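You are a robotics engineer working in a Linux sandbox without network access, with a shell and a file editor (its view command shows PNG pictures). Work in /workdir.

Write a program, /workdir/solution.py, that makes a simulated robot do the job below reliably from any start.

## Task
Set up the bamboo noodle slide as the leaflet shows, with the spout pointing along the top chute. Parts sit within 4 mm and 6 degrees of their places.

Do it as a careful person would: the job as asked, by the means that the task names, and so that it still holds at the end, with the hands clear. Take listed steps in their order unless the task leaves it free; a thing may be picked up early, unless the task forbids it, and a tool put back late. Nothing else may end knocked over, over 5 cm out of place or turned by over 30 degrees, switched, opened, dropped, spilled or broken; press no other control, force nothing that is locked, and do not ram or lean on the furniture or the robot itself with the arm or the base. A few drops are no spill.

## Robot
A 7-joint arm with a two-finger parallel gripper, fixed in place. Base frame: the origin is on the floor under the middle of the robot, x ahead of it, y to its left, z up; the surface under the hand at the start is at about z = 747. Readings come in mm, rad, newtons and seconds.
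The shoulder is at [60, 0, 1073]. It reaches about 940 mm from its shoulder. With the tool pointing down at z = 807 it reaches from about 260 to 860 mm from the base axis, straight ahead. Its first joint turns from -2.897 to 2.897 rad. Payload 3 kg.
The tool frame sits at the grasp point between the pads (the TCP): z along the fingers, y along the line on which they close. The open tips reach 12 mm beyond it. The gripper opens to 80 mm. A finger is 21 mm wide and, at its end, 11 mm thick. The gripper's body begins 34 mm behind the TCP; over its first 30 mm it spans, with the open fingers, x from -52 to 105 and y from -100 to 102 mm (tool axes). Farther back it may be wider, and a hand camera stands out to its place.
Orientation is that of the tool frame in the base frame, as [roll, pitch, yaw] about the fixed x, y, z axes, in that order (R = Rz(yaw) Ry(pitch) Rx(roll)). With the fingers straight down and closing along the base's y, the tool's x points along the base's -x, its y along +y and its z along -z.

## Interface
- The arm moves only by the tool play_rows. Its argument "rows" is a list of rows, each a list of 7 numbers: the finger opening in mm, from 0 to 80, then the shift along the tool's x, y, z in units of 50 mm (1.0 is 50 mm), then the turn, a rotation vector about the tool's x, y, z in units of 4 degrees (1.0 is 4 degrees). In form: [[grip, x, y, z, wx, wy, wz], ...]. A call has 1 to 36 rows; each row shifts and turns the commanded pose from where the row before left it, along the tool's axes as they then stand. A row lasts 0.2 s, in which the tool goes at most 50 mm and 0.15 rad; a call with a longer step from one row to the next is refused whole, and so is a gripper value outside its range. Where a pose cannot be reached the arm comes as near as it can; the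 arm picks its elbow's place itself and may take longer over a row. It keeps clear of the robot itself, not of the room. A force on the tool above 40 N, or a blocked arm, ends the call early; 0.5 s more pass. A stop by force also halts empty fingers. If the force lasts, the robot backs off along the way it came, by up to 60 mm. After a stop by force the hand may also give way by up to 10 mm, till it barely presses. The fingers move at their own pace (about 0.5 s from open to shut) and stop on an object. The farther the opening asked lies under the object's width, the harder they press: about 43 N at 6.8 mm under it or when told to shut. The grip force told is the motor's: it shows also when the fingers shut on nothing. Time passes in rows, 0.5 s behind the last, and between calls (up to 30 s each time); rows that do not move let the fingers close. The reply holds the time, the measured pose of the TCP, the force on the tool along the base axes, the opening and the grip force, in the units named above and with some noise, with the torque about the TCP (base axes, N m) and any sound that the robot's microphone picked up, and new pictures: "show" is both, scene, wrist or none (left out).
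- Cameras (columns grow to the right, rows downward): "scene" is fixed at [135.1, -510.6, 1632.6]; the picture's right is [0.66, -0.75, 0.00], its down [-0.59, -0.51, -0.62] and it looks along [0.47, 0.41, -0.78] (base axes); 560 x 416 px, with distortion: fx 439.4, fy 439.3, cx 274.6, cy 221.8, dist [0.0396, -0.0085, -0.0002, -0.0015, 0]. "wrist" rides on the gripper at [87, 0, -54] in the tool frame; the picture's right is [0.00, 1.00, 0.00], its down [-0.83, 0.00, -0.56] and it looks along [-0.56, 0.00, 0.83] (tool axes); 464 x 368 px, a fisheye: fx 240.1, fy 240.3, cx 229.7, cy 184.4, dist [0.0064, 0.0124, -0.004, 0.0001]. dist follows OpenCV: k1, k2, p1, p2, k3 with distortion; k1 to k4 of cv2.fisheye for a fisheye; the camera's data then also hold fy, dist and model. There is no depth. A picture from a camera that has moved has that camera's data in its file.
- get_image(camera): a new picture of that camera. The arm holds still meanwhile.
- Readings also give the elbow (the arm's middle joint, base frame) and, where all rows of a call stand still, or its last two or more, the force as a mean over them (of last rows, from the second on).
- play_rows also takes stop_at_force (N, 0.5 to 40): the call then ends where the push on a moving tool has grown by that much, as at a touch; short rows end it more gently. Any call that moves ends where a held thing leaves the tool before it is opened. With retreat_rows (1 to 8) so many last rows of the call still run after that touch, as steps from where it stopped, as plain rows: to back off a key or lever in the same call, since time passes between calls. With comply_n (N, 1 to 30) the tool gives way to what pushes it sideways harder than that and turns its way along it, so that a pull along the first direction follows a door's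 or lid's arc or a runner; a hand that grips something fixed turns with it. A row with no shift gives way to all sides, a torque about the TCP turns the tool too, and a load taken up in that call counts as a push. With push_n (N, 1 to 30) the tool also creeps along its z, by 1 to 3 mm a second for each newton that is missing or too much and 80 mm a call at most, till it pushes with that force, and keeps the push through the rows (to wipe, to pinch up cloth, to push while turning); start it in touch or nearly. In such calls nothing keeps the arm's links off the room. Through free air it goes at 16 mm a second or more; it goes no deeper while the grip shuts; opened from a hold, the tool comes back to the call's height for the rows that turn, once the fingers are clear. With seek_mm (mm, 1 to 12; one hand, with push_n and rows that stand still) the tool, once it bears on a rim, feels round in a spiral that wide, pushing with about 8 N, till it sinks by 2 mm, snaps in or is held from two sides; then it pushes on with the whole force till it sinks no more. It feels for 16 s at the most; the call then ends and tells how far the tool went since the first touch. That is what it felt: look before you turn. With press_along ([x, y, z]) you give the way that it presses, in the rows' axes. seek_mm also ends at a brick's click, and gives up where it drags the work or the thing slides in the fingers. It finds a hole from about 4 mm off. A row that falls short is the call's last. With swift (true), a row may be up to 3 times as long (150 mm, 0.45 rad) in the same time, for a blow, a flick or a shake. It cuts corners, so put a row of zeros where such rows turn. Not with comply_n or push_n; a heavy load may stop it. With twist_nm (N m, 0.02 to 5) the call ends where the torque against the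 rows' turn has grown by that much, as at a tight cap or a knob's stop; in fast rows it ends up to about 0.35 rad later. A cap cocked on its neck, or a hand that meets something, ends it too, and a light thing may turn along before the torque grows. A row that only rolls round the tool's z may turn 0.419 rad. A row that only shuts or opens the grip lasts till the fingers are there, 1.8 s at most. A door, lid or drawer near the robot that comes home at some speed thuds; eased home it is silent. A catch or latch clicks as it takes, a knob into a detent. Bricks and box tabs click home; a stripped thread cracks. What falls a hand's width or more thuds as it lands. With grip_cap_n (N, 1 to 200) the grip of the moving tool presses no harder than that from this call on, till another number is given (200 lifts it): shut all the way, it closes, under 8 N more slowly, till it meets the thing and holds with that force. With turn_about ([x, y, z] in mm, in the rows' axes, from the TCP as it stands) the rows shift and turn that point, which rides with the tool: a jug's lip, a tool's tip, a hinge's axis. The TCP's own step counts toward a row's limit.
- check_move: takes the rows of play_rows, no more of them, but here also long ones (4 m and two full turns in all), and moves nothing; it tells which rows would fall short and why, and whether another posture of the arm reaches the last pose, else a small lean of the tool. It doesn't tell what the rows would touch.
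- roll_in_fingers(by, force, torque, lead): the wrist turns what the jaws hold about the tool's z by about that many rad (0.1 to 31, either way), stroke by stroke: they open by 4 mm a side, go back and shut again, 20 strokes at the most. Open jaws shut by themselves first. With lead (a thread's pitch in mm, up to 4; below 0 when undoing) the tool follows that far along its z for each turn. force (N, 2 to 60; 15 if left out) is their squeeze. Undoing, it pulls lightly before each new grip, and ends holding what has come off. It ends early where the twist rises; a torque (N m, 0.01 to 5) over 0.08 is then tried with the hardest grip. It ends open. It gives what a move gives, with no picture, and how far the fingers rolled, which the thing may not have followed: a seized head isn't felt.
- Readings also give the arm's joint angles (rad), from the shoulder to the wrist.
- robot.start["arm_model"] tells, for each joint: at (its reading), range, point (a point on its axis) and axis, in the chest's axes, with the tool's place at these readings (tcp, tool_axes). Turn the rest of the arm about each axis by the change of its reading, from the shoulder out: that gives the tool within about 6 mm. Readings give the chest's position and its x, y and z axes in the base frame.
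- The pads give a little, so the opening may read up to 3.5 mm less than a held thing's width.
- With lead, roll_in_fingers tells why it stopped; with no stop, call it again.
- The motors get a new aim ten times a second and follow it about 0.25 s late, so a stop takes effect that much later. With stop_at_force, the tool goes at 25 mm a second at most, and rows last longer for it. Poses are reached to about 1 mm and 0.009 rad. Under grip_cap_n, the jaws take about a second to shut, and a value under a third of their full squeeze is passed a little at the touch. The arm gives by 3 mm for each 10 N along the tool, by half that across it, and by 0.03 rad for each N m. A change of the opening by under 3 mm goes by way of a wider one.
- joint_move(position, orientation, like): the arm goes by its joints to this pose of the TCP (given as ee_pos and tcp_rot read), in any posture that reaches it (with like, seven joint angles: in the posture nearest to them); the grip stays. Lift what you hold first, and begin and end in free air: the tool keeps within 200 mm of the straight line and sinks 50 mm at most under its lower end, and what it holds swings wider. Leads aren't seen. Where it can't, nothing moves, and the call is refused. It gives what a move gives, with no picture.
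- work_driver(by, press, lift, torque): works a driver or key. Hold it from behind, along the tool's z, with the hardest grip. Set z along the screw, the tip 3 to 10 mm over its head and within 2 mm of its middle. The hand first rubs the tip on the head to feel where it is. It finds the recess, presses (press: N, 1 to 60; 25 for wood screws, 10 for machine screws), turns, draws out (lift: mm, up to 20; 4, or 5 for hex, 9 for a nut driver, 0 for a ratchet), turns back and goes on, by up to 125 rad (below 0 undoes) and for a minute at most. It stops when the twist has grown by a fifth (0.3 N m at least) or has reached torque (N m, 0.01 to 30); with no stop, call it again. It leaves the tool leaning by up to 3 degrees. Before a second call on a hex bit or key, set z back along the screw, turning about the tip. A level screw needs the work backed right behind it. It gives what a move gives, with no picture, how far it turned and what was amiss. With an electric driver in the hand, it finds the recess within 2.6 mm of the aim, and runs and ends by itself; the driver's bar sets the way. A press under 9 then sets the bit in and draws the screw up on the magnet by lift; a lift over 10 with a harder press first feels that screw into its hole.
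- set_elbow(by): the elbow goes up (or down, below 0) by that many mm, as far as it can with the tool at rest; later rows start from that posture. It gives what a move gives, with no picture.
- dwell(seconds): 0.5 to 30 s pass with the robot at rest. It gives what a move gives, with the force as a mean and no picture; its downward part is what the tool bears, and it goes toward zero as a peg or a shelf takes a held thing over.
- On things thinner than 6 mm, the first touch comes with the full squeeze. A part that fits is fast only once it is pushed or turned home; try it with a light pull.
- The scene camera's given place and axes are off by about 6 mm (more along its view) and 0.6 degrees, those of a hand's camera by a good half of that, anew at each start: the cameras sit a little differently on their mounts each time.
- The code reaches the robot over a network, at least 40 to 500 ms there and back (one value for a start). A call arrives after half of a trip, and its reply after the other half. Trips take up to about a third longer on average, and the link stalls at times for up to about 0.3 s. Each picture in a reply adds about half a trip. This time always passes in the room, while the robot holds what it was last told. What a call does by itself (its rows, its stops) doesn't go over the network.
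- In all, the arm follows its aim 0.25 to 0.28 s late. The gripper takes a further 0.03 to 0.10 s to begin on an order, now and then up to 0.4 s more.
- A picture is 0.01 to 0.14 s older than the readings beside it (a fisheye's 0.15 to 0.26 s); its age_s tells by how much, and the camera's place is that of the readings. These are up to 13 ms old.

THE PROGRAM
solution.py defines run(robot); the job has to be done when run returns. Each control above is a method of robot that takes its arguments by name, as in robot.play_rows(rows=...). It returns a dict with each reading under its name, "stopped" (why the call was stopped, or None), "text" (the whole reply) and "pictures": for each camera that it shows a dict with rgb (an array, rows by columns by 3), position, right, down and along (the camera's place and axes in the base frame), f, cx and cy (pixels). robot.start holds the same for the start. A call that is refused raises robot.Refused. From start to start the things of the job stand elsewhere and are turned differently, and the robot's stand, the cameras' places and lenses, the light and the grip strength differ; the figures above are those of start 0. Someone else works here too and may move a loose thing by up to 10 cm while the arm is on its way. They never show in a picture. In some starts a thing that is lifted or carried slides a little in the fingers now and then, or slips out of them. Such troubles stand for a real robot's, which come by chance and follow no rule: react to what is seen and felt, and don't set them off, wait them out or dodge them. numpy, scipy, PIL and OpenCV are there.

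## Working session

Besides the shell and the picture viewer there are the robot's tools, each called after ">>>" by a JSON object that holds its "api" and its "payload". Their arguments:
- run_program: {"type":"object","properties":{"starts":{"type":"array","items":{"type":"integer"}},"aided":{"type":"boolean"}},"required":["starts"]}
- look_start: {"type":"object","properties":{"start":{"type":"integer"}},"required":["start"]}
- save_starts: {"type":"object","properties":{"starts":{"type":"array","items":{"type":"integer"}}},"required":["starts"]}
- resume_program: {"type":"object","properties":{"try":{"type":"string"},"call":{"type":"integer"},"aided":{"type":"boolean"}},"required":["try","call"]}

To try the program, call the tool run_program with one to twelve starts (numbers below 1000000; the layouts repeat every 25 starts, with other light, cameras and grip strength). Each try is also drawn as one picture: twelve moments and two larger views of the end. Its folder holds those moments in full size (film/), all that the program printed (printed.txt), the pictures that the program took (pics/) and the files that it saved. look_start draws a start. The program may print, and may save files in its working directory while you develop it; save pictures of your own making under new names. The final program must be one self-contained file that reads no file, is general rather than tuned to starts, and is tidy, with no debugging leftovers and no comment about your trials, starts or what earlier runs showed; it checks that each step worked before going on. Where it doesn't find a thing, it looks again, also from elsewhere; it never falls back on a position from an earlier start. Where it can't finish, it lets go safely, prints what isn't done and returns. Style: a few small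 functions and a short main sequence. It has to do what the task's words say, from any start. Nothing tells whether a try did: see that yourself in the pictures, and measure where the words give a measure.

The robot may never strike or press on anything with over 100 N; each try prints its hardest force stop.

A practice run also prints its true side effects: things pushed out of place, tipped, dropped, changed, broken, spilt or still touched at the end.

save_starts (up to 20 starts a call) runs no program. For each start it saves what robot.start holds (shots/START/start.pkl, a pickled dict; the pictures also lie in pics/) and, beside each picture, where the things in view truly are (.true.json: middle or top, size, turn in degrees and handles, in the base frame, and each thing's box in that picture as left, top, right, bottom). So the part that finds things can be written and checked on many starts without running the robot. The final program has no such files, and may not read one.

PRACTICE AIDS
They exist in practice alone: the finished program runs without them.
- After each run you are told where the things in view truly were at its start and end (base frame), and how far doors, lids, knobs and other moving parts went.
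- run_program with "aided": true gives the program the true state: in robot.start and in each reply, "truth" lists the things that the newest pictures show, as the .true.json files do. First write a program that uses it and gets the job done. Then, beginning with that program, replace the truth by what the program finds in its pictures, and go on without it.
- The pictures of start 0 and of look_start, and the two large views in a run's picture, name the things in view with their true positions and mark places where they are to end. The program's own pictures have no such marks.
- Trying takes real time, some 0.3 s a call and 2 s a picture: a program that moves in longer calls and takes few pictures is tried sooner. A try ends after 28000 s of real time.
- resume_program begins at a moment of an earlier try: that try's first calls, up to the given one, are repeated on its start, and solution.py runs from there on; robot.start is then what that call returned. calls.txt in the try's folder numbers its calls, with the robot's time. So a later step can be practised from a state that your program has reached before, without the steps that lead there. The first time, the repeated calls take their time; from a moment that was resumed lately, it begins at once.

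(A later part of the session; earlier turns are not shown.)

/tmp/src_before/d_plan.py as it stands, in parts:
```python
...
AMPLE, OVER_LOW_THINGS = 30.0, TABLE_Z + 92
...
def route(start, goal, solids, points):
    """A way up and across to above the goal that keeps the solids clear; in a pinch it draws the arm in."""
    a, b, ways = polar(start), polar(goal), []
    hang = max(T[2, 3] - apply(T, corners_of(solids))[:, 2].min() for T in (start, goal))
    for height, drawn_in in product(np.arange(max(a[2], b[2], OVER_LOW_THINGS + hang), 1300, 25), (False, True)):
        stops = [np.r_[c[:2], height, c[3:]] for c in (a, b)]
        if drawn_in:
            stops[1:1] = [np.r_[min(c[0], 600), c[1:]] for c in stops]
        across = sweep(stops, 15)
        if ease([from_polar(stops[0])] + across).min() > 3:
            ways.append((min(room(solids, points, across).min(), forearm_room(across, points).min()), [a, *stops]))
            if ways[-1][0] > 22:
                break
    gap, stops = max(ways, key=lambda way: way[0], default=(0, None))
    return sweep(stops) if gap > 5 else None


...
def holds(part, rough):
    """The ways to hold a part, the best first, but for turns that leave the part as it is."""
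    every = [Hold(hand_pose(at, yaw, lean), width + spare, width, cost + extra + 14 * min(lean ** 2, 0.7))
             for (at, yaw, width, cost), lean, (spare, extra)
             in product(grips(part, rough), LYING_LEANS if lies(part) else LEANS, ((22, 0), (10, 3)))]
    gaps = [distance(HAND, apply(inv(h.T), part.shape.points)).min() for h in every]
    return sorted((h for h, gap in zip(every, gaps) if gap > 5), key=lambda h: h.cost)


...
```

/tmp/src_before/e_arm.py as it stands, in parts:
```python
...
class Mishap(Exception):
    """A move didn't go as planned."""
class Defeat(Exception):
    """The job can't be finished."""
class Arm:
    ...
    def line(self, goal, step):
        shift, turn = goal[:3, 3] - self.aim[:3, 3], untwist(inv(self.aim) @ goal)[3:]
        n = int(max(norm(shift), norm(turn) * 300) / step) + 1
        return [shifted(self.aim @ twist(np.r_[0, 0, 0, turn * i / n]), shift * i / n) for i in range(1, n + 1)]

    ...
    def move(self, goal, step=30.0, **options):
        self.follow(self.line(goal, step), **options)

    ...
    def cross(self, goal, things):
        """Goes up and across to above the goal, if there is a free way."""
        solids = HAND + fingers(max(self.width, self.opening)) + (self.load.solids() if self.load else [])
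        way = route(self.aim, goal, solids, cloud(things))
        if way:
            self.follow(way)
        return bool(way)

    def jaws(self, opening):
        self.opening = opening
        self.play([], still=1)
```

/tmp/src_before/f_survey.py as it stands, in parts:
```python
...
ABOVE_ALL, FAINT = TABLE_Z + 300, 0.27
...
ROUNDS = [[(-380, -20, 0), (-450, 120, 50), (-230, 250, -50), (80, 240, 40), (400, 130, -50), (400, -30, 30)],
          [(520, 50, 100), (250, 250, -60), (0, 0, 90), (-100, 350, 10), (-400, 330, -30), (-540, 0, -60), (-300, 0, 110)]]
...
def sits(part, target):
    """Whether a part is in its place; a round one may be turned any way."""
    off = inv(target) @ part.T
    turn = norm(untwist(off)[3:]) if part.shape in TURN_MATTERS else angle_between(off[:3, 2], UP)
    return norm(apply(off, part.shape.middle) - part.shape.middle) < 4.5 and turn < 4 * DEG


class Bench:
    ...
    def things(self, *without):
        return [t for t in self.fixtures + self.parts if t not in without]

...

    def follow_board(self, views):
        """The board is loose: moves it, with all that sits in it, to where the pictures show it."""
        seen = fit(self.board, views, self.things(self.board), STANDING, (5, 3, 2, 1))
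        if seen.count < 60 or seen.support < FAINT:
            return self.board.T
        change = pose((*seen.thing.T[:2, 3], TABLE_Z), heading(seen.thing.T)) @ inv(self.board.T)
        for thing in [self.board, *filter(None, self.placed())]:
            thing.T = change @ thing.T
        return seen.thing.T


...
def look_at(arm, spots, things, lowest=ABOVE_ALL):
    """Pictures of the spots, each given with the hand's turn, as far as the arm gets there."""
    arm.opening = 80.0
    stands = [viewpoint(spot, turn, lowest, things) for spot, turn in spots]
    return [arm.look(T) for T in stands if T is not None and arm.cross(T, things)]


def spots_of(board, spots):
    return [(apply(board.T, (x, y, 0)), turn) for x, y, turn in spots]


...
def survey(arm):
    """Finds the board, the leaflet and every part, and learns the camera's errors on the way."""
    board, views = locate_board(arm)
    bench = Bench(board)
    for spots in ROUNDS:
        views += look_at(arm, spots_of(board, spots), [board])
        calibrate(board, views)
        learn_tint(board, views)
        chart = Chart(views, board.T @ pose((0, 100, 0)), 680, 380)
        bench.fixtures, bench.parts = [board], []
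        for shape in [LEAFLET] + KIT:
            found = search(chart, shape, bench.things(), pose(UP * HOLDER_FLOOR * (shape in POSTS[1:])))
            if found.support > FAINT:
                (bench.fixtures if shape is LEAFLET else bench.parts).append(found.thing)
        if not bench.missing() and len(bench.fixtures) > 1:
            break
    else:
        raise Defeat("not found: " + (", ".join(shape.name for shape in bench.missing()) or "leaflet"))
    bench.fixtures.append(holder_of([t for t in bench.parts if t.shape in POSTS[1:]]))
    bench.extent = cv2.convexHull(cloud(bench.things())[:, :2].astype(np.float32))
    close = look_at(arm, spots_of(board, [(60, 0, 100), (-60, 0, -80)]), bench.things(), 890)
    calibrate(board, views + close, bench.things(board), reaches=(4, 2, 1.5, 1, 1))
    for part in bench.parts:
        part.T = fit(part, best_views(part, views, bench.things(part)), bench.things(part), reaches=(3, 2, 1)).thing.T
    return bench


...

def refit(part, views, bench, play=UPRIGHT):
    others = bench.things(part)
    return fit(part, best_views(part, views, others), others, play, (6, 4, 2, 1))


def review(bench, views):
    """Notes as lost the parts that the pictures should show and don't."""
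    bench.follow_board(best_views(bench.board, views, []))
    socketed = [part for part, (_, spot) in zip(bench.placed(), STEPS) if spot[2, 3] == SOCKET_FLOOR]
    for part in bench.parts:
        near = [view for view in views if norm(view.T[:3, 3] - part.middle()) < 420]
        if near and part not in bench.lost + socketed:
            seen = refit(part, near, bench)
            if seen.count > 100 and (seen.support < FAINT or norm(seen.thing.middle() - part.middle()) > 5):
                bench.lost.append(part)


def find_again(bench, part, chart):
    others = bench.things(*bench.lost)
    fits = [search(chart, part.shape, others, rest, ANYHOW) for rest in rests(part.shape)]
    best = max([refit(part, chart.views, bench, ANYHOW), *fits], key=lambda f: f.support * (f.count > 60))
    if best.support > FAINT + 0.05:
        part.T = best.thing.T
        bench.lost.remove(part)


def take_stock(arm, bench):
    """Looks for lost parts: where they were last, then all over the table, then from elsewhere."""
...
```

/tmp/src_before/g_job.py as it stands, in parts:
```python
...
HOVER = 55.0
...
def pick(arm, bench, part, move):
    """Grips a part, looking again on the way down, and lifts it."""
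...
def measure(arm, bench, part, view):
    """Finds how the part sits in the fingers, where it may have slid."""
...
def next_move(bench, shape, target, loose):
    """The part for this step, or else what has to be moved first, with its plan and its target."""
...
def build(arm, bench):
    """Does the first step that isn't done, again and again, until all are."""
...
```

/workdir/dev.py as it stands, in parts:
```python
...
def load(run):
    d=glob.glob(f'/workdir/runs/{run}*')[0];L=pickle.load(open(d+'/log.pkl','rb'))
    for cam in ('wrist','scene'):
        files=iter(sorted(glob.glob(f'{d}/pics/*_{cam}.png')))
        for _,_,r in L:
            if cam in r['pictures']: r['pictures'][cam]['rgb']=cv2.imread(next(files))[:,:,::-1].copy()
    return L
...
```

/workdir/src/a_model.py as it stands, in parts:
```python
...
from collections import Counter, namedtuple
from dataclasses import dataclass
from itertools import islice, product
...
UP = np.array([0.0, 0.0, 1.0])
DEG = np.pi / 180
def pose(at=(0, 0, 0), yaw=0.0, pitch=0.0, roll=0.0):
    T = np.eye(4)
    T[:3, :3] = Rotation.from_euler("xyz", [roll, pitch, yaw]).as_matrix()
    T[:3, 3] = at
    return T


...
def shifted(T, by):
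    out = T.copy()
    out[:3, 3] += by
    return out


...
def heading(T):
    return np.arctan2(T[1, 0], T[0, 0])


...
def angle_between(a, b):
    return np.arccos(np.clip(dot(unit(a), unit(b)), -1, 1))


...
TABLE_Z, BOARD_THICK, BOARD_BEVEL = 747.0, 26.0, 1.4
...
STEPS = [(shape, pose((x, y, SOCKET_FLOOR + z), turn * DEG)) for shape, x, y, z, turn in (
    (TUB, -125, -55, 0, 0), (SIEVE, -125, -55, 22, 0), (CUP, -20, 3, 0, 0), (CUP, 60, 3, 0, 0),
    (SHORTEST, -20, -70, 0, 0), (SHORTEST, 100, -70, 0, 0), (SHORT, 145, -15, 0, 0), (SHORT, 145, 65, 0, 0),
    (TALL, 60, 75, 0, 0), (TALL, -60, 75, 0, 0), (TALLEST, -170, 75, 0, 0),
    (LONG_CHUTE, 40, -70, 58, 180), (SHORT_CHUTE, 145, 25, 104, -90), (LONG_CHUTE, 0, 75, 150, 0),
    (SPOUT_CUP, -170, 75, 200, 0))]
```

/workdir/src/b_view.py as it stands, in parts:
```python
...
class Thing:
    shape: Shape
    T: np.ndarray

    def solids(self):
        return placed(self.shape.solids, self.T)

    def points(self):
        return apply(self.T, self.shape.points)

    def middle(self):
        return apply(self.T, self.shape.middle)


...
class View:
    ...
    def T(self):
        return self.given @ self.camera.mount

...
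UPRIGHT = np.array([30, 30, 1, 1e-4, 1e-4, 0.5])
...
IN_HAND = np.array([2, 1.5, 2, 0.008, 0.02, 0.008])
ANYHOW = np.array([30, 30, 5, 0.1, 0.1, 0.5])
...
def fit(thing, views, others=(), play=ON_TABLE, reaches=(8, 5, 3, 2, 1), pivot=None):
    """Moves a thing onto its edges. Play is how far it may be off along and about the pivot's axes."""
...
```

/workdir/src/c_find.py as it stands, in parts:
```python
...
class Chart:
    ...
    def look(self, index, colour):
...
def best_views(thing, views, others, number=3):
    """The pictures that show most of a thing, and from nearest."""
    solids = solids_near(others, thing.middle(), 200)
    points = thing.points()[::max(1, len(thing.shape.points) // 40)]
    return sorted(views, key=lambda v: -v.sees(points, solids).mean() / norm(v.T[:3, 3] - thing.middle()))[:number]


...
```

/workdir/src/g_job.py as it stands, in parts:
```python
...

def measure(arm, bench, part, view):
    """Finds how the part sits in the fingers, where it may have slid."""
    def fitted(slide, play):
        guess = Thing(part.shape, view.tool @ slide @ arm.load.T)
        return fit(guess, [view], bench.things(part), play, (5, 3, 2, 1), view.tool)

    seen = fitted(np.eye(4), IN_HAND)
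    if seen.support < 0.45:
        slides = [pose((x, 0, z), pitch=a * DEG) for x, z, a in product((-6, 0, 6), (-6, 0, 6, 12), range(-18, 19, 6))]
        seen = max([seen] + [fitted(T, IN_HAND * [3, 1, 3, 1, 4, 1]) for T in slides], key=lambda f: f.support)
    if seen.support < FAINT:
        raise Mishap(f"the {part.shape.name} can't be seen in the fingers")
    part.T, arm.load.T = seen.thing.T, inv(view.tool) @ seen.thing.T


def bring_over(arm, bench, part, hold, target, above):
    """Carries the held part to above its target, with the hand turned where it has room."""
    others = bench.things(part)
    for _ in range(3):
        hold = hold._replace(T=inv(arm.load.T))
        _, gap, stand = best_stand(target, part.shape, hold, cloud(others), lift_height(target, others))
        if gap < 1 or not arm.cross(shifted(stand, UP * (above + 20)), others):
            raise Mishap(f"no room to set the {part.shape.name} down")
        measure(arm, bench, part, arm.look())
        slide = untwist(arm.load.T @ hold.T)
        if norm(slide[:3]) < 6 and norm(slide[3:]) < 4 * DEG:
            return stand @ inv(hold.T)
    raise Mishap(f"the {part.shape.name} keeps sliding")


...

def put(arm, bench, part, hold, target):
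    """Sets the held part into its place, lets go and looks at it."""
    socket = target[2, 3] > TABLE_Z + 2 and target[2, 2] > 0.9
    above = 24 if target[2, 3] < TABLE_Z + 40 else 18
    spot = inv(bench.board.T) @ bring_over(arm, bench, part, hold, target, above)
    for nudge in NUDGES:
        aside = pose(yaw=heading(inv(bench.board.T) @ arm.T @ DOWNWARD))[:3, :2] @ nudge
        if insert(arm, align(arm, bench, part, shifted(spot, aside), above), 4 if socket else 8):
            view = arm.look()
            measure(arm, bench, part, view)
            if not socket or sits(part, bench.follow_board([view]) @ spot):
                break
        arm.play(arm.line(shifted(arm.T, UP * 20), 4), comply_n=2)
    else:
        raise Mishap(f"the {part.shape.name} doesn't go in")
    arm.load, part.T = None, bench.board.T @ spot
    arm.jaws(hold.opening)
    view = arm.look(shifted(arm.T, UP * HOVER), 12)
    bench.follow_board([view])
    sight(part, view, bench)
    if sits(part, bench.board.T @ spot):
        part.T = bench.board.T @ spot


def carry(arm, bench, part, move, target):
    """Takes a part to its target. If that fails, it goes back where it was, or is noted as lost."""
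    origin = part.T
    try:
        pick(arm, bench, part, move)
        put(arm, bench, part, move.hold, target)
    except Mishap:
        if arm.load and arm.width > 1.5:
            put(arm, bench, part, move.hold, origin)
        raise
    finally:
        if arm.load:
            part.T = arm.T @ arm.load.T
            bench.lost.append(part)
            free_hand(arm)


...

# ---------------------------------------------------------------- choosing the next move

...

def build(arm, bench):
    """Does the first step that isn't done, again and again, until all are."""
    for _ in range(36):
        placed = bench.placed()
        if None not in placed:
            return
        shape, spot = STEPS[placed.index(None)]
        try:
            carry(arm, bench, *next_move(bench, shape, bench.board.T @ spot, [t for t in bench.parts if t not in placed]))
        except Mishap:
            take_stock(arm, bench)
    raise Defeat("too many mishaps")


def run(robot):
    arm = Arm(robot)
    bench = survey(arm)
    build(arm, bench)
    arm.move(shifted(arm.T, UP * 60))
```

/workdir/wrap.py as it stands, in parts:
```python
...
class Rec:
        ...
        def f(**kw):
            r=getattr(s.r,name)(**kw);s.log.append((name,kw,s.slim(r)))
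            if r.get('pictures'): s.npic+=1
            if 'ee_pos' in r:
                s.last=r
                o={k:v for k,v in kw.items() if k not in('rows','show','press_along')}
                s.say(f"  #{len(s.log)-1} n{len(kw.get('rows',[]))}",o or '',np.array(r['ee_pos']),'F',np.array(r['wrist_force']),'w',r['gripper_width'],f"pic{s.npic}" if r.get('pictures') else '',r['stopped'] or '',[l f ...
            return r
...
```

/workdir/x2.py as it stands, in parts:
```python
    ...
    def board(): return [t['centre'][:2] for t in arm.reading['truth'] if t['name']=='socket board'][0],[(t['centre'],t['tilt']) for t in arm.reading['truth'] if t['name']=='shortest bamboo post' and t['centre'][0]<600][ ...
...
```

```bash
cd /workdir && python - <<'E'
p='src/d_plan.py';s=open(p).read()
s=s.replace('''    for height, drawn_in in product(np.arange(max(a[2], b[2], OVER_LOW_THINGS + hang), 1300, 25), (False, True)):
        stops = [np.r_[c[:2], height, c[3:]] for c in (a, b)]
''','''    lowest = max(min(a[2], b[2]), OVER_LOW_THINGS + hang)
    for height, drawn_in in product(np.arange(lowest, 1300, 25), (False, True)):
        stops = [np.r_[c[:2], max(height, c[2]), c[3:]] for c in (a, b)]
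''')
s=s.replace('''    return sorted((h for h, gap in zip(every, gaps) if gap > 5), key=lambda h: h.cost)
''','''    every = [h._replace(cost=h.cost + 6 * sum(np.allclose(h.T, T) for T in part.failed_holds)) for h in every]
    return sorted((h for h, gap in zip(every, gaps) if gap > 5), key=lambda h: h.cost)
''')
open(p,'w').write(s)
p='src/b_view.py';s=open(p).read()
s=s.replace("    T: np.ndarray\n","    T: np.ndarray\n    failed_holds: tuple = ()\n")
open(p,'w').write(s)
p='src/f_survey.py';s=open(p).read()
s=s.replace('''def refit(part, views, bench, play=UPRIGHT):
    others = bench.things(part)
    return fit(part, best_views(part, views, others), others, play, (6, 4, 2, 1))
''','''def refit(part, views, bench, play=None):
    others = bench.things(part)
    if play is None:
        play = UPRIGHT if angle_between(part.T[:3, 2], UP) < DEG else ANYHOW
    return fit(part, best_views(part, views, others), others, play, (6, 4, 2, 1))
''')
s=s.replace('''        part.T = best.thing.T
        bench.lost''','''        T = best.thing.T
        part.T = pose(T[:3, 3], heading(T)) if angle_between(T[:3, 2], UP) < 4 * DEG else T
        bench.lost''')
open(p,'w').write(s)
p='src/g_job.py';s=open(p).read()
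a=s.index('def measure');b=s.index('def bring_over')
s=s[:a]+'''def measure(arm, bench, part, view):
    """Finds how the part sits in the fingers, where it may have slid down or swung."""
    def fitted(T):
        return fit(Thing(part.shape, T), [view], bench.things(part), IN_HAND, (5, 3, 2, 1), view.tool)

    seen = fitted(view.tool @ arm.load.T)
    if seen.support < 0.55:
        slid = [fitted(shifted(view.tool @ pose(pitch=swing * DEG) @ arm.load.T, -UP * drop))
                for drop, swing in product(range(-6, 25, 6), range(-24, 25, 6))]
        best = fitted(max(slid, key=lambda f: f.support * np.sqrt(f.count)).thing.T)
        seen = best if best.support > 1.15 * seen.support else seen
    if seen.support < FAINT:
        raise Mishap(f"the {part.shape.name} can't be seen in the fingers")
    part.T, arm.load.T = seen.thing.T, inv(view.tool) @ seen.thing.T


'''+s[b:]
s=s.replace('''            view = arm.look()
            measure(arm, bench, part, view)
            if not socket or sits(part, bench.follow_board([view]) @ spot):
                break
''','''            if not stacked or seen_seated(arm, bench, part, spot):
                break
''')
s=s.replace('''    above = 24 if target[2, 3] < TABLE_Z + 40 else 18
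''','''    stacked = target[2, 3] > TABLE_Z + 50
    above = 18 if stacked else 24
''')
s=s.replace('''def put(arm''','''def seen_seated(arm, bench, part, spot):
    """A chute can reach its depth with one foot still on top of a peg."""
    view = arm.look()
    measure(arm, bench, part, view)
    return sits(part, bench.follow_board([view]) @ spot)


def put(arm''')
a=s.index('def carry');b=s.index('# ---------------------------------------------------------------- choosing')
s=s[:a]+'''def let_go(arm):
    """Lowers whatever the fingers still hold until it rests, opens them and lifts the hand."""
    if arm.load and arm.width > 1.5:
        arm.play(arm.line(shifted(arm.T, UP * (TABLE_Z + 15 - arm.T[2, 3])), 3), stop_at_force=4)
        arm.jaws(min(80.0, arm.width + 14))
    arm.load = None
    arm.play(arm.line(shifted(arm.T, UP * 40), 10))


def take_back(arm, bench, part, move, origin):
    """Returns a held part to where it was picked up: by sight if that works, else by touch."""
    with suppress(Mishap):
        if arm.width > 1.5:
            put(arm, bench, part, move.hold, origin)
    with suppress(Mishap):
        if arm.load and arm.width > 1.5:
            arm.cross(shifted(move.pick, UP * HOVER), bench.things(part))
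    if arm.load:
        part.T = arm.T @ arm.load.T
        bench.lose(part)
        let_go(arm)


def carry(arm, bench, part, move, target):
    """Takes a part to its target. If that fails, it goes back where it was or is noted as lost."""
    origin = part.T
    try:
        pick(arm, bench, part, move)
        origin = arm.grasped @ arm.load.T
        put(arm, bench, part, move.hold, target)
    except Mishap:
        if arm.load:
            take_back(arm, bench, part, move, origin)
        if part not in bench.lost:
            part.failed_holds += (move.hold.T,)
        raise


'''.replace("        origin = arm.grasped @ arm.load.T\n","        origin = part.T\n")+s[b:]
s=s.replace("bench.lost.append(part)","bench.lose(part)")
a=s.index('def build')
s=s[:a]+'''def build(arm, bench):
    """Does the first step that isn't done, again and again, until all are and a last look agrees."""
    for _ in range(40):
        try:
            if bench.lost:
                take_stock(arm, bench)
            placed = bench.placed()
            if None in placed:
                shape, spot = STEPS[placed.index(None)]
                loose = [t for t in bench.parts if t not in placed]
                carry(arm, bench, *next_move(bench, shape, bench.board.T @ spot, loose))
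            else:
                review(bench, look_at(arm, spots_of(bench.board, OVER_BOARD), bench.things()))
                if not bench.lost:
                    return
        except Mishap as mishap:
            print(f"Trying again: {mishap}")
            if not bench.lost:
                review(bench, look_at(arm, spots_of(bench.board, ROUNDS[0]), bench.things()))
    raise Defeat("too many mishaps")


def run(robot):
    arm = Arm(robot)
    bench = survey(arm)
    build(arm, bench)
'''
open(p,'w').write(s)
p='src/f_survey.py';s=open(p).read()
s=s.replace('''    def follow_board''','''    def lose(self, part):
        if part not in self.lost:
            self.lost.append(part)

    def follow_board''').replace("                bench.lost.append(part)","                bench.lose(part)")
s=s.replace("spots_of(board, [(60, 0, 100), (-60, 0, -80)])","spots_of(board, OVER_BOARD)").replace("KIT = [","OVER_BOARD = [(60, 0, 100), (-60, 0, -80)]\nKIT = [")
open(p,'w').write(s)
p='src/a_model.py';s=open(p).read()
s=s.replace("from dataclasses","from contextlib import suppress\nfrom dataclasses")
open(p,'w').write(s)
E
python build.py wrap.py; (OMP_NUM_THREADS=1 python t6.py 0 1 2 3 4 5 > /tmp/a.txt & OMP_NUM_THREADS=1 python t6.py 6 7 9 14 17 24 > /tmp/b.txt; wait; cat /tmp/a.txt /tmp/b.txt)
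```

```text
0 36 s 0.61 0.66 0.61 0.64 0.62 1.02 0.91 0.86 0.58 0.78 0.75 1.01 0.88 0.96 0.71 0.63
1 35 s 0.67 0.72 0.72 0.72 0.71 0.95 0.90 0.82 0.55 0.83 0.44 1.00 0.89 0.98 0.68 0.68
2 35 s 0.52 0.64 0.47 0.60 0.54[short post 4 0] 0.81 0.87 0.74[leaflet 4 -1] 0.72[spout cup 4 3] 0.71 0.65 0.99 0.72 0.87 0.52[shortest post 4 0] 0.39
3 35 s 0.62 0.65 0.65 0.69 0.60 1.02 0.92 0.81 0.82[spout cup 1 51] 0.58 0.48 0.99 0.94 0.83 0.72 0.70
4 35 s 0.51 0.57 0.55 0.56 0.55 0.42[tub 6 0] 0.85 0.85 0.39 0.77 0.67 0.85 0.80 0.83 0.58 0.57
5 30 s 0.59 0.57 0.54 0.61 0.56 0.89 0.92 0.76[leaflet 5 -1] 0.46 0.80 0.53 0.86 0.82 0.84 0.53 0.53
6 35 s 0.68 0.70 0.70 0.68 0.64 0.96 0.90 0.86[leaflet 5 -1] 0.85[spout cup 1 4] 0.88 0.82 0.90 0.83 0.75 0.75 0.60
7 30 s 0.60 0.67 0.61 0.65 0.58 0.87 0.90 0.79 0.77 0.76 0.65 0.87 0.86 0.80 0.65 0.61
9 34 s 0.53 0.58 0.54 0.60 0.55 1.02 0.91 0.83[leaflet 4 0] 0.72 0.68 0.57 0.97 0.68 0.93 0.68 0.58
14 34 s 0.52 0.51 0.46 0.53 0.52 0.82 0.84 0.82 0.41[spout cup 2 -3] 0.70 0.53 0.93 0.63 0.79 0.63 0.49
17 32 s 0.63 0.68 0.62 0.75 0.64 0.99 0.93 0.91 0.81[spout cup 2 3] 0.84 0.77 0.95 0.39[long chute 6 1] 0.95 0.66 0.64
24 32 s 0.49 0.56 0.52 0.53 0.51 1.01 0.84 0.81[leaflet 4 -1] 0.62[spout cup 1 -4] 0.65 0.52 0.93 0.73 0.87 0.57 0.55
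```

```bash
cd /workdir && wc -l src/*.py && cat src/a_model.py src/b_view.py
```

```text
  292 src/a_model.py
  201 src/b_view.py
  123 src/c_find.py
  179 src/d_plan.py
   75 src/e_arm.py
  176 src/f_survey.py
  256 src/g_job.py
 1302 total
"""Sets up the bamboo noodle slide in the leaflet's order.

Parts are found by fitting their outlines to the hand camera's pictures. Each is gripped where the
hand has room, measured in the fingers, fed into its place by touch and looked at again.
Lengths are in mm, angles in rad, and a pose is a 4 x 4 matrix in the base frame.
"""
from collections import Counter, namedtuple
from contextlib import suppress
from dataclasses import dataclass
from itertools import islice, product

import cv2
import numpy as np
from numpy.linalg import inv, norm
from scipy.spatial.transform import Rotation

# ---------------------------------------------------------------- geometry

UP = np.array([0.0, 0.0, 1.0])
DEG = np.pi / 180


def pose(at=(0, 0, 0), yaw=0.0, pitch=0.0, roll=0.0):
    T = np.eye(4)
    T[:3, :3] = Rotation.from_euler("xyz", [roll, pitch, yaw]).as_matrix()
    T[:3, 3] = at
    return T


def twist(six):
    """The pose made of a shift and a rotation vector."""
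    T = pose(six[:3])
    T[:3, :3] = Rotation.from_rotvec(six[3:]).as_matrix()
    return T


def untwist(T):
    return np.r_[T[:3, 3], Rotation.from_matrix(T[:3, :3]).as_rotvec()]


def shifted(T, by):
    out = T.copy()
    out[:3, 3] += by
    return out


def apply(T, points):
    return np.asarray(points, float) @ T[:3, :3].T + T[:3, 3]


def unit(v):
    return v / (norm(v, axis=-1, keepdims=True) + 1e-9)


def heading(T):
    return np.arctan2(T[1, 0], T[0, 0])


def wrap(angle):
    return (angle + np.pi) % (2 * np.pi) - np.pi


def dot(a, b):
    return (a * b).sum(axis=-1)


def angle_between(a, b):
    return np.arccos(np.clip(dot(unit(a), unit(b)), -1, 1))


def spaced(lo, hi, step):
    """Middles of equal cells that fill a range."""
    n = max(1, round((hi - lo) / step))
    return lo + (np.arange(n) + 0.5) * (hi - lo) / n


# A solid is a box, cut down to the space between two cylinders about its own z axis.
Solid = namedtuple("Solid", "T lo hi outer inner wall cap")
NO_LIMIT = 1e4


def box(lo, hi, colour=None, T=np.eye(4)):
    return Solid(T, np.array(lo, float), np.array(hi, float), NO_LIMIT, 0.0, colour, colour)


def tube(outer, inner, z0, z1, wall=None, cap=None, T=np.eye(4), cut=NO_LIMIT):
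    lo, hi = [-min(cut, outer), -outer, z0], [outer, outer, z1]
    return Solid(T, np.array(lo, float), np.array(hi, float), outer, inner, wall, cap)


def placed(solids, T):
    return [s._replace(T=T @ s.T) for s in solids]


def distance(solids, points):
    """Distance of each point from the nearest solid, below zero inside one."""
    best = np.full(len(points), np.inf)
    for s in solids:
        p = (points - s.T[:3, 3]) @ s.T[:3, :3]
        d = np.maximum(s.lo - p, p - s.hi)
        if s.outer < NO_LIMIT:
            r = np.hypot(p[:, 0], p[:, 1])
            d[:, 0] = np.maximum(d[:, 0], np.maximum(r - s.outer, s.inner - r) if s.inner else r - s.outer)
            d[:, 1] = -NO_LIMIT
        best = np.minimum(best, norm(np.maximum(d, 0), axis=1) + np.minimum(d.max(axis=1), 0))
    return best


def hidden(solids, eye, points):
    """Which points have a solid between them and the eye."""
    length = norm(points - eye, axis=1)
    rays = (points - eye) / length[:, None]
    covered = np.zeros(len(points), bool)
    for s in solids:
        o, d = (eye - s.T[:3, 3]) @ s.T[:3, :3], s.T[:3, :3].T @ rays.T + 1e-9
        a, b = (s.lo - o)[:, None] / d, (s.hi - o)[:, None] / d
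        t0, t1 = np.maximum(np.minimum(a, b).max(axis=0), 0), np.minimum(np.maximum(a, b).min(axis=0), length - 1)
        if (t1 <= t0).all():
            continue
        flat = d[0] ** 2 + d[1] ** 2
        middle = -(o[:2] @ d[:2]) / flat
        miss = o[:2] @ o[:2] - flat * middle ** 2
        halves = [np.sqrt(np.maximum(r * r - miss, 0) / flat) for r in (s.outer - 0.4, s.inner)]
        chords = [np.maximum(np.minimum(t1, middle + h) - np.maximum(t0, middle - h), 0) for h in halves]
        covered |= chords[0] - chords[1] > 0.5
    return covered


# ---------------------------------------------------------------- the things

# Colours as log(green / red), log(blue / green), both taken against the board's, with their
# spreads, and whether such a face may also end where it gets darker, or lighter.
PINE, CREAM, GREEN, STRAW, CEDAR, PEG, PAPER, GLOSS = range(8)
COLOURS = np.array([[0.00, 0.00, 0.11, 0.16, 1, 0],
                    [0.05, -0.06, 0.10, 0.20, 1, 0],
                    [0.25, -0.58, 0.15, 0.32, 0, 0],
                    [-0.06, -0.30, 0.08, 0.17, 1, 0],
                    [-0.30, -0.16, 0.13, 0.18, 1, 0],
                    [-0.07, -0.08, 0.11, 0.20, 1, 0],
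                    [0.09, 0.16, 0.07, 0.12, 1, 0],
                    [0.27, -0.38, 0.14, 0.45, 1, 1]])


def ring_rows(radius, z, inward, normal, colour, step, centre=(0, 0)):
    """Outline rows along a circle; the two directions are given as (outward, upward) parts."""
    a = spaced(0, 2 * np.pi, min(step / radius, 0.4))
    out = np.c_[np.cos(a), np.sin(a), 0 * a]
    return np.c_[out * radius + [*centre, z], out * inward[0] + UP * inward[1],
                 out * normal[0] + UP * normal[1], 0 * a + colour]


def face_rows(s, axis, side, step):
    """Outline rows along the four borders of one face of a box."""
    rows, axes, ends = [], np.eye(3), {-1: s.lo, 1: s.hi}
    for across, end in product({0, 1, 2} - {axis}, (-1, 1)):
        along = 3 - axis - across
        for t in spaced(s.lo[along], s.hi[along], step):
            p = axes[axis] * ends[side] + axes[across] * ends[end] + axes[along] * t
            rows.append(np.r_[p, -end * axes[across], side * axes[axis], s.cap])
    return np.array(rows)


def outline(s, step):
    """A solid's sharp borders: point, direction into the face, the face's normal, its colour."""
    rows = [np.zeros((0, 10))]
    if s.outer == NO_LIMIT and s.cap is not None:
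        rows.append(face_rows(s, 2, 1, step))
    elif s.outer < NO_LIMIT:
        for z, side in ((s.lo[2], -1), (s.hi[2], 1)):
            if s.wall is not None:
                rows.append(ring_rows(s.outer, z, (0, -side), (1, 0), s.wall, step))
            for radius, way in ((s.outer, -1), (s.inner, 1)):
                if radius and s.cap is not None:
                    rows.append(ring_rows(radius, z, (way, 0), (0, side), s.cap, step))
    return turned_rows(s.T, np.vstack(rows))


def turned_rows(T, rows):
    R = T[:3, :3].T
    return np.hstack([apply(T, rows[:, :3]), rows[:, 3:6] @ R, rows[:, 6:9] @ R, rows[:, 9:]])


def flanks(s, eye, step):
    """Outline rows along the two lines where a round wall turns away from the eye."""
    e = apply(inv(s.T), eye)
    away = norm(e[:2])
    if s.wall is None or away <= s.outer:
        return np.zeros((0, 10))
    zs = spaced(s.lo[2], s.hi[2], step)
    side = np.repeat([-1, 1], len(zs))
    a = np.arctan2(e[1], e[0]) + side * np.arccos(s.outer / away)
    x, y, o = np.cos(a), np.sin(a), 0 * a
    rows = np.transpose([x * s.outer, y * s.outer, np.tile(zs, 2), -x, -y, o, side * y, -side * x, o, o + s.wall])
    return turned_rows(s.T, rows)


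def skin(s, step):
    """Points spread over a solid's outside."""
    lines = [np.linspace(a, b, int((b - a) / step) + 2) for a, b in zip(s.lo, s.hi)]
    if s.outer == NO_LIMIT:
        p = np.array(list(product(*lines)))
        return apply(s.T, p[((p == s.lo) | (p == s.hi)).any(axis=1)])
    a = np.linspace(0, 2 * np.pi, 4 * int(s.outer * 1.6 / step + 2), endpoint=False)
    rings = [(s.outer, z) for z in lines[2]] + [(s.inner, s.hi[2])] * bool(s.inner)
    p = np.vstack([np.c_[r * np.cos(a), r * np.sin(a), 0 * a + z] for r, z in rings])
    return apply(s.T, p[p[:, 0] >= s.lo[0] - 1e-6])


class Shape:
    """A kind of thing. Its origin is the middle of its foot and its z points up."""

    def __init__(self, name, solids, step=3.0, coarse=7.0, extra=()):
        self.name, self.solids, self.step = name, solids, step
        rows = np.vstack([outline(s, step) for s in solids] + list(extra))
        self.rows = rows[distance(solids, rows[:, :3] + 0.5 * rows[:, 3:6] + 0.5 * rows[:, 6:9]) > 0]
        self.points = np.vstack([skin(s, coarse) for s in solids])
        self.height = self.points[:, 2].max()
        self.middle = UP * self.height / 2
        self.size = norm(self.points - self.middle, axis=1).max()


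TABLE_Z, BOARD_THICK, BOARD_BEVEL = 747.0, 26.0, 1.4
POST_RADIUS, PEG_LENGTH = 13.0, 12.0
CHUTE_SLOPE, CHUTE_RIM = 3.45 * DEG, 52.5


def post_shape(name, height):
    shoulder = height - PEG_LENGTH
    node = np.arange(35, shoulder, 46)[-1]
    solids = [tube(POST_RADIUS, 0, 0, shoulder, GREEN, GLOSS),
              tube(5, 0, shoulder, height - 1, PEG), tube(4.4, 0, shoulder, height, None, PEG)]
    return Shape(name + " post", solids,
                 extra=[ring_rows(13.6, node + 0.7 * side, (0, side), (1, 0), GLOSS, 3) for side in (-1, 1)])


def cup_shape(name, height, *more):
    return Shape(name, [tube(24, 20, 0, height, GREEN, CREAM), tube(22, 0, 0, 5), *more])


def chute_shape(name, length, feet, cut=4):
    """Water runs along x, from the closed end to the open one."""
    end, rim = length / 2, pose((1.4, 0, CHUTE_RIM), pitch=CHUTE_SLOPE)
    axis = rim @ pose(-UP * cut, pitch=90 * DEG)
    arcs = np.vstack([ring_rows(20, end, (0, -1), (-1, 0), CREAM, 3), ring_rows(24, end, (-1, 0), (0, 1), CREAM, 3)])
    solids = [tube(24, 20, -end, end, T=axis, cut=cut), tube(20, 0, -end + 3, -end + 7, T=axis, cut=cut),
              box((-end, -24, -1), (end, -20, 0), CREAM, rim), box((-end, 20, -1), (end, 24, 0), CREAM, rim),
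              box((-end + 3, -20, -1), (-end + 7, 20, 0), CREAM, rim)]
    solids += [box((x - 14, -25, 0), (x + 14, 25, 30 - x * CHUTE_SLOPE)) for x in (-feet, feet)]
    return Shape(name, solids, step=4.0, extra=[turned_rows(axis, arcs[arcs[:, 0] > 0])])


TUB = Shape("tub", [tube(52, 47.2, 0, 50, None, CEDAR), tube(50, 0, 0, 6)])
SIEVE = Shape("sieve", [tube(56, 52, 28, 42, STRAW, STRAW), tube(44, 38, 14, 28), tube(37, 0, 0, 14)])
CUP = cup_shape("dipping cup", 55)
SPOUT_CUP = cup_shape("spout cup", 78, tube(4, 0, 24, 62, STRAW, STRAW, pose(UP * 30, pitch=98 * DEG)))
SHORTEST, SHORT, TALL, TALLEST = POSTS = [
    post_shape(*kind) for kind in (("shortest", 70), ("short", 116), ("tall", 162), ("tallest", 212))]
LONG_CHUTE, SHORT_CHUTE = CHUTES = chute_shape("long chute", 270, 60), chute_shape("short chute", 170, 40)
TURN_MATTERS = (*CHUTES, SPOUT_CUP)

HOLES = ([(-125, -55, 53), (-20, 3, 25), (60, 3, 25)]
         + [(x, y, 13.5) for x, y in ((-20, -70), (100, -70), (145, -15), (145, 65), (60, 75), (-60, 75), (-170, 75))])
BOARD = Shape("board", [box((-200, -120, 0), (200, 120, BOARD_THICK - BOARD_BEVEL), PINE)], step=8.0, coarse=10.0,
              extra=[ring_rows(r, BOARD_THICK - BOARD_BEVEL, (1, 0), (0, 1), PINE, 5.0, (x, y)) for x, y, r in HOLES])
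HOLDER, HOLDER_FLOOR = Shape("holder", [box((-195, -24, 0), (195, 24, 20))], coarse=10.0), 4.0
LEAFLET_LEAN, LEAFLET_SLANT = 28 * DEG, 297.0
LEAFLET = Shape("leaflet", [box((-210, 0, -2), (210, LEAFLET_SLANT, 0), PAPER, pose(roll=90 * DEG - LEAFLET_LEAN))],
                step=8.0, coarse=12.0)


def fingers(opening):
    """The two fingers in the tool frame, thicker towards their roots."""
    parts = []
    for side, (z0, z1, thick) in product((-1, 1), ((0, 12, 12), (-12, 0, 17), (-23, -12, 22), (-34, -23, 27))):
        y0, y1 = sorted((side * opening / 2, side * (opening / 2 + thick)))
        parts.append(box((-10.5, y0, z0), (10.5, y1, z1)))
    return parts


PALM_SEEN = box((-23, -102, -55), (23, 102, -38))
HAND = [box((-23, -102, -55), (23, 102, -34)), box((-32, -102, -105), (32, 102, -55)), box((-53, -18, -92), (-20, 18, -45)),
        box((72, -14, -80), (108, 14, -40)), box((20, -6, -105), (90, 6, -60)),
        box((-44, -92, -150), (44, 92, -105)), tube(52, 0, -290, -105)]

# The leaflet's steps: the part, its place on the board, its height over the sockets' floor and its turn.
SOCKET_FLOOR = 8.0
STEPS = [(shape, pose((x, y, SOCKET_FLOOR + z), turn * DEG)) for shape, x, y, z, turn in (
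    (TUB, -125, -55, 0, 0), (SIEVE, -125, -55, 22, 0), (CUP, -20, 3, 0, 0), (CUP, 60, 3, 0, 0),
    (SHORTEST, -20, -70, 0, 0), (SHORTEST, 100, -70, 0, 0), (SHORT, 145, -15, 0, 0), (SHORT, 145, 65, 0, 0),
    (TALL, 60, 75, 0, 0), (TALL, -60, 75, 0, 0), (TALLEST, -170, 75, 0, 0),
    (LONG_CHUTE, 40, -70, 58, 180), (SHORT_CHUTE, 145, 25, 104, -90), (LONG_CHUTE, 0, 75, 150, 0),
    (SPOUT_CUP, -170, 75, 200, 0))]


# ---------------------------------------------------------------- pictures

@dataclass(eq=False)
class Thing:
    shape: Shape
    T: np.ndarray
    failed_holds: tuple = ()

    def solids(self):
        return placed(self.shape.solids, self.T)

    def points(self):
        return apply(self.T, self.shape.points)

    def middle(self):
        return apply(self.T, self.shape.middle)


class Camera:
    """What is learnt about one camera: the error of its mount and the board's colour in it."""

    def __init__(self):
        self.mount, self.tint = np.eye(4), np.array([-0.11, -0.25], np.float32)


def tool_pose(reading):
    roll, pitch, yaw = reading["tcp_rot"]
    return pose(reading["ee_pos"], yaw, pitch, roll)


class View:
    """One picture, with the hand as it stood then."""

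    def __init__(self, reading, name, camera):
        self.lens, self.camera, self.tool = reading["pictures"][name], camera, tool_pose(reading)
        self.given = pose(self.lens["position"])
        self.given[:3, :3] = Rotation.from_matrix(
            np.transpose([self.lens[k] for k in ("right", "down", "along")])).as_matrix()
        self.rgb = cv2.GaussianBlur(self.lens["rgb"].astype(np.float32), (0, 0), 0.6)
        self.fisheye = self.lens["model"] == "fisheye"
        self.hand = placed(fingers(reading["gripper_width"]) + ([PALM_SEEN] if self.fisheye else HAND), self.tool)

    @property
    def T(self):
        return self.given @ self.camera.mount

    def project(self, points):
        T, lens, k = self.T, self.lens, self.lens["dist"]
        x, y, z = np.moveaxis((points - T[:3, 3]) @ T[:3, :3], -1, 0)
        if self.fisheye:
            r = np.hypot(x, y) + 1e-9
            a = np.arctan2(r, z)
            scale = a * np.polyval([k[3], k[2], k[1], k[0], 1], a * a) / r
            u, v = x * scale, y * scale
        else:
            x, y = (np.clip(c / np.maximum(z, 1), -1.2, 1.2) for c in (x, y))
            r = x * x + y * y
            scale = np.polyval([k[4], k[1], k[0], 1], r) + 2 * (k[2] * y + k[3] * x)
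            u, v = x * scale + k[3] * r, y * scale + k[2] * r
        return np.stack([u * lens["f"] + lens["cx"], v * lens["fy"] + lens["cy"]], -1)

    def inside(self, uv):
        half = np.array(self.rgb.shape[1::-1]) / 2
        framed = (np.abs(uv - half) < half - 4).all(axis=-1)
        return framed & (norm(uv - half, axis=-1) < 245) if self.fisheye else framed

    def sees(self, points, solids=()):
        seen = self.inside(self.project(points))
        seen[seen] = ~hidden([*self.hand, *solids], self.T[:3, 3], points[seen])
        return seen

    def sample(self, uv):
        """Colours at a two-dimensional array of picture points."""
        return cv2.remap(self.rgb, uv.astype(np.float32), None, cv2.INTER_LINEAR, borderMode=cv2.BORDER_REPLICATE)

    def likeness(self, rgb, colour):
        """How well colours suit the given kind, from 0 to 1."""
        c = COLOURS[colour]
        off = (chroma(rgb) - self.camera.tint - c[..., :2]) / c[..., 2:4]
        return np.exp(-0.5 * (off ** 2).sum(axis=-1) ** 2 / 2)


def chroma(rgb):
    return np.diff(np.log(rgb + 4), axis=-1)


def visible_rows(thing, view, solids):
    eye = view.T[:3, 3]
    round_walls = [s for s in thing.solids() if s.outer < NO_LIMIT]
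    rows = turned_rows(thing.T, thing.shape.rows)
    rows = rows[(unit(eye - rows[:, :3]) * rows[:, 6:9]).sum(axis=1) > 0.2]
    rows = np.vstack([rows] + [flanks(s, eye, thing.shape.step) for s in round_walls])
    return rows[view.sees(rows[:, :3], thing.solids() + solids)]


def find_edges(view, rows, reach):
    """Looks across the outline for each row's edge, up to reach (mm) away.

    Gives how far off it lies (px), how clear it is, and how that offset follows the point (px / mm).
    """
    p, inward, colour = rows[:, :3], rows[:, 3:6], rows[:, 9].astype(int)[:, None]
    uv = view.project(p)
    slopes = np.stack([view.project(p + 0.1 * e) - uv for e in np.eye(3)], -1) / 0.1
    across = unit(np.einsum("nij,nj->ni", slopes, np.cross(inward, rows[:, 6:9]))[:, ::-1] * [1, -1])
    follow = np.einsum("ni,nij->nj", across, slopes)
    outward = -np.sign((follow * inward).sum(axis=1))[:, None]
    across, follow = across * outward, follow * outward
    spread = np.clip(reach * norm(follow, axis=1), 1.5, 30)[:, None]
    steps = np.arange(-np.ceil(spread.max()) - 2.5, np.ceil(spread.max()) + 2.6, 0.5)
    line = view.sample(uv[:, None] + across[:, None] * steps[:, None])
    change = norm(line[:, 4:-2] - line[:, 2:-4], axis=2)
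    before, peak, after = change[:, :-2], change[:, 1:-1], change[:, 2:]
    own, other, steps = line[:, 1:-7], line[:, 7:-1], steps[4:-4]
    light, dark = own.mean(axis=2) + 10, other.mean(axis=2) + 10
    shade = np.maximum(COLOURS[colour, 4] * (1 - dark / light), COLOURS[colour, 5] * (1 - light / dark))
    differs = np.maximum(1 - view.likeness(other, colour), np.minimum(8 * shade, 1))
    clear = np.tanh(12 * peak / (light + dark + 60)) * view.likeness(own, colour) * differs
    clear *= (peak >= before) & (peak > after) & (np.abs(steps) <= spread)
    pick = np.arange(len(p)), (clear * np.exp(-(steps / spread) ** 2)).argmax(axis=1)
    fine = 0.25 * (after - before)[pick] / np.maximum((2 * peak - before - after)[pick], 1e-6)
    return steps[pick[1]] + np.clip(fine, -0.25, 0.25), clear[pick], follow


def edge_terms(thing, view, solids, reach):
    """The outline's points, their offsets, weights and slopes, and how well each is borne out."""
    rows = visible_rows(thing, view, solids)
    if not len(rows):
        return rows, np.zeros(0), np.zeros(0), np.zeros((0, 3)), np.zeros(0)
    offset, clear, follow = find_edges(view, rows, reach)
    slack = np.maximum(0.4 * reach * norm(follow, axis=1), 0.6)
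    weight = clear / (1 + (offset / slack) ** 2)
    near = np.abs(offset) < np.maximum(1.2, 0.9 * norm(follow, axis=1))
    return rows, offset, weight, follow, near * np.minimum(2 * clear, 1)


def slopes_about(T, rows, follow):
    """How the offsets follow a twist of the frame T."""
    R = T[:3, :3]
    return np.c_[follow @ R, np.cross(rows[:, :3] - T[:3, 3], follow) @ R]


def solids_near(things, spot, radius):
    return [s for t in things if norm(t.middle() - spot) < radius + t.shape.size for s in t.solids()]


def support(thing, rows, borne):
    """The share of an outline that the pictures bear out; each colour counts, and each end of a chute."""
    own = turned_rows(inv(thing.T), rows)
    across = np.abs(np.cross(own[:, 3:6], own[:, 6:9])[:, 0]) < 0.5
    kinds = np.where(across & (thing.shape in CHUTES), np.sign(own[:, 0]) - 2, rows[:, 9])
    shares = [borne[kinds == kind].mean() + 0.02 for kind in np.unique(kinds)]
    weights = [np.sqrt((kinds == kind).sum()) * (3 if kind < 0 else 1) for kind in np.unique(kinds)]
    return float(np.exp(np.average(np.log(shares), weights=weights))) if len(rows) >= 12 else 0.0


ON_TABLE = np.array([30, 30, 0.01, 1e-4, 1e-4, 0.5])
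UPRIGHT = np.array([30, 30, 1, 1e-4, 1e-4, 0.5])
STANDING = np.array([5, 5, 1, 0.004, 0.004, 0.02])
IN_HAND = np.array([2, 1.5, 2, 0.008, 0.02, 0.008])
ANYHOW = np.array([30, 30, 5, 0.1, 0.1, 0.5])
Fit = namedtuple("Fit", "thing support count")


def fit(thing, views, others=(), play=ON_TABLE, reaches=(8, 5, 3, 2, 1), pivot=None):
    """Moves a thing onto its edges. Play is how far it may be off along and about the pivot's axes."""
    pivot = pose(thing.middle()) if pivot is None else pivot
    solids, grip, state = solids_near(others, thing.middle(), 200), inv(pivot) @ thing.T, np.zeros(6)
    for reach in (*reaches, reaches[-1]):
        frame = pivot @ twist(state)
        guess = Thing(thing.shape, frame @ grip)
        rows, offset, weight, follow, borne = map(
            np.concatenate, zip(*[edge_terms(guess, v, solids, reach) for v in views]))
        J = slopes_about(frame, rows, follow)
        step = np.linalg.solve(J.T * weight @ J + np.diag(play ** -2.0), J.T * weight @ offset - state / play ** 2)
        state = untwist(twist(state) @ twist(step))
    return Fit(Thing(thing.shape, pivot @ twist(state) @ grip), support(guess, rows, borne), len(rows))


def calibrate(board, views, others=(), reaches=(10, 7, 4, 2, 1.5, 1, 1), board_play=ON_TABLE):
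    """Finds the board's place and the error of one camera's mount together."""
    camera, solids = views[0].camera, [s for t in others for s in t.solids()]
    play = np.r_[board_play, 3, 3, 3, 0.01, 0.01, 0.01]
    for reach in reaches:
        H = np.diag(play ** -2.0)
        g = -np.r_[np.zeros(6), untwist(camera.mount)] / play ** 2
        for view in views:
            rows, offset, weight, follow, _ = edge_terms(board, view, solids, reach)
            J = np.c_[slopes_about(board.T, rows, follow), -slopes_about(view.T, rows, follow)]
            H, g = H + J.T * weight @ J, g + J.T * weight @ offset
        step = np.linalg.solve(H, g)
        board.T, camera.mount = board.T @ twist(step[:6]), camera.mount @ twist(step[6:])


def learn_tint(board, views):
    spots = apply(board.T, [(x, y, BOARD_THICK) for x in range(-120, 121, 20) for y in (42, 103)])
    colours = np.vstack([v.sample(v.project(spots)[None])[0][v.sees(spots)] for v in views])
    colours = colours[colours[:, 0] < 235]
    if len(colours) > 10:
        views[0].camera.tint = np.median(chroma(colours), axis=0)
```

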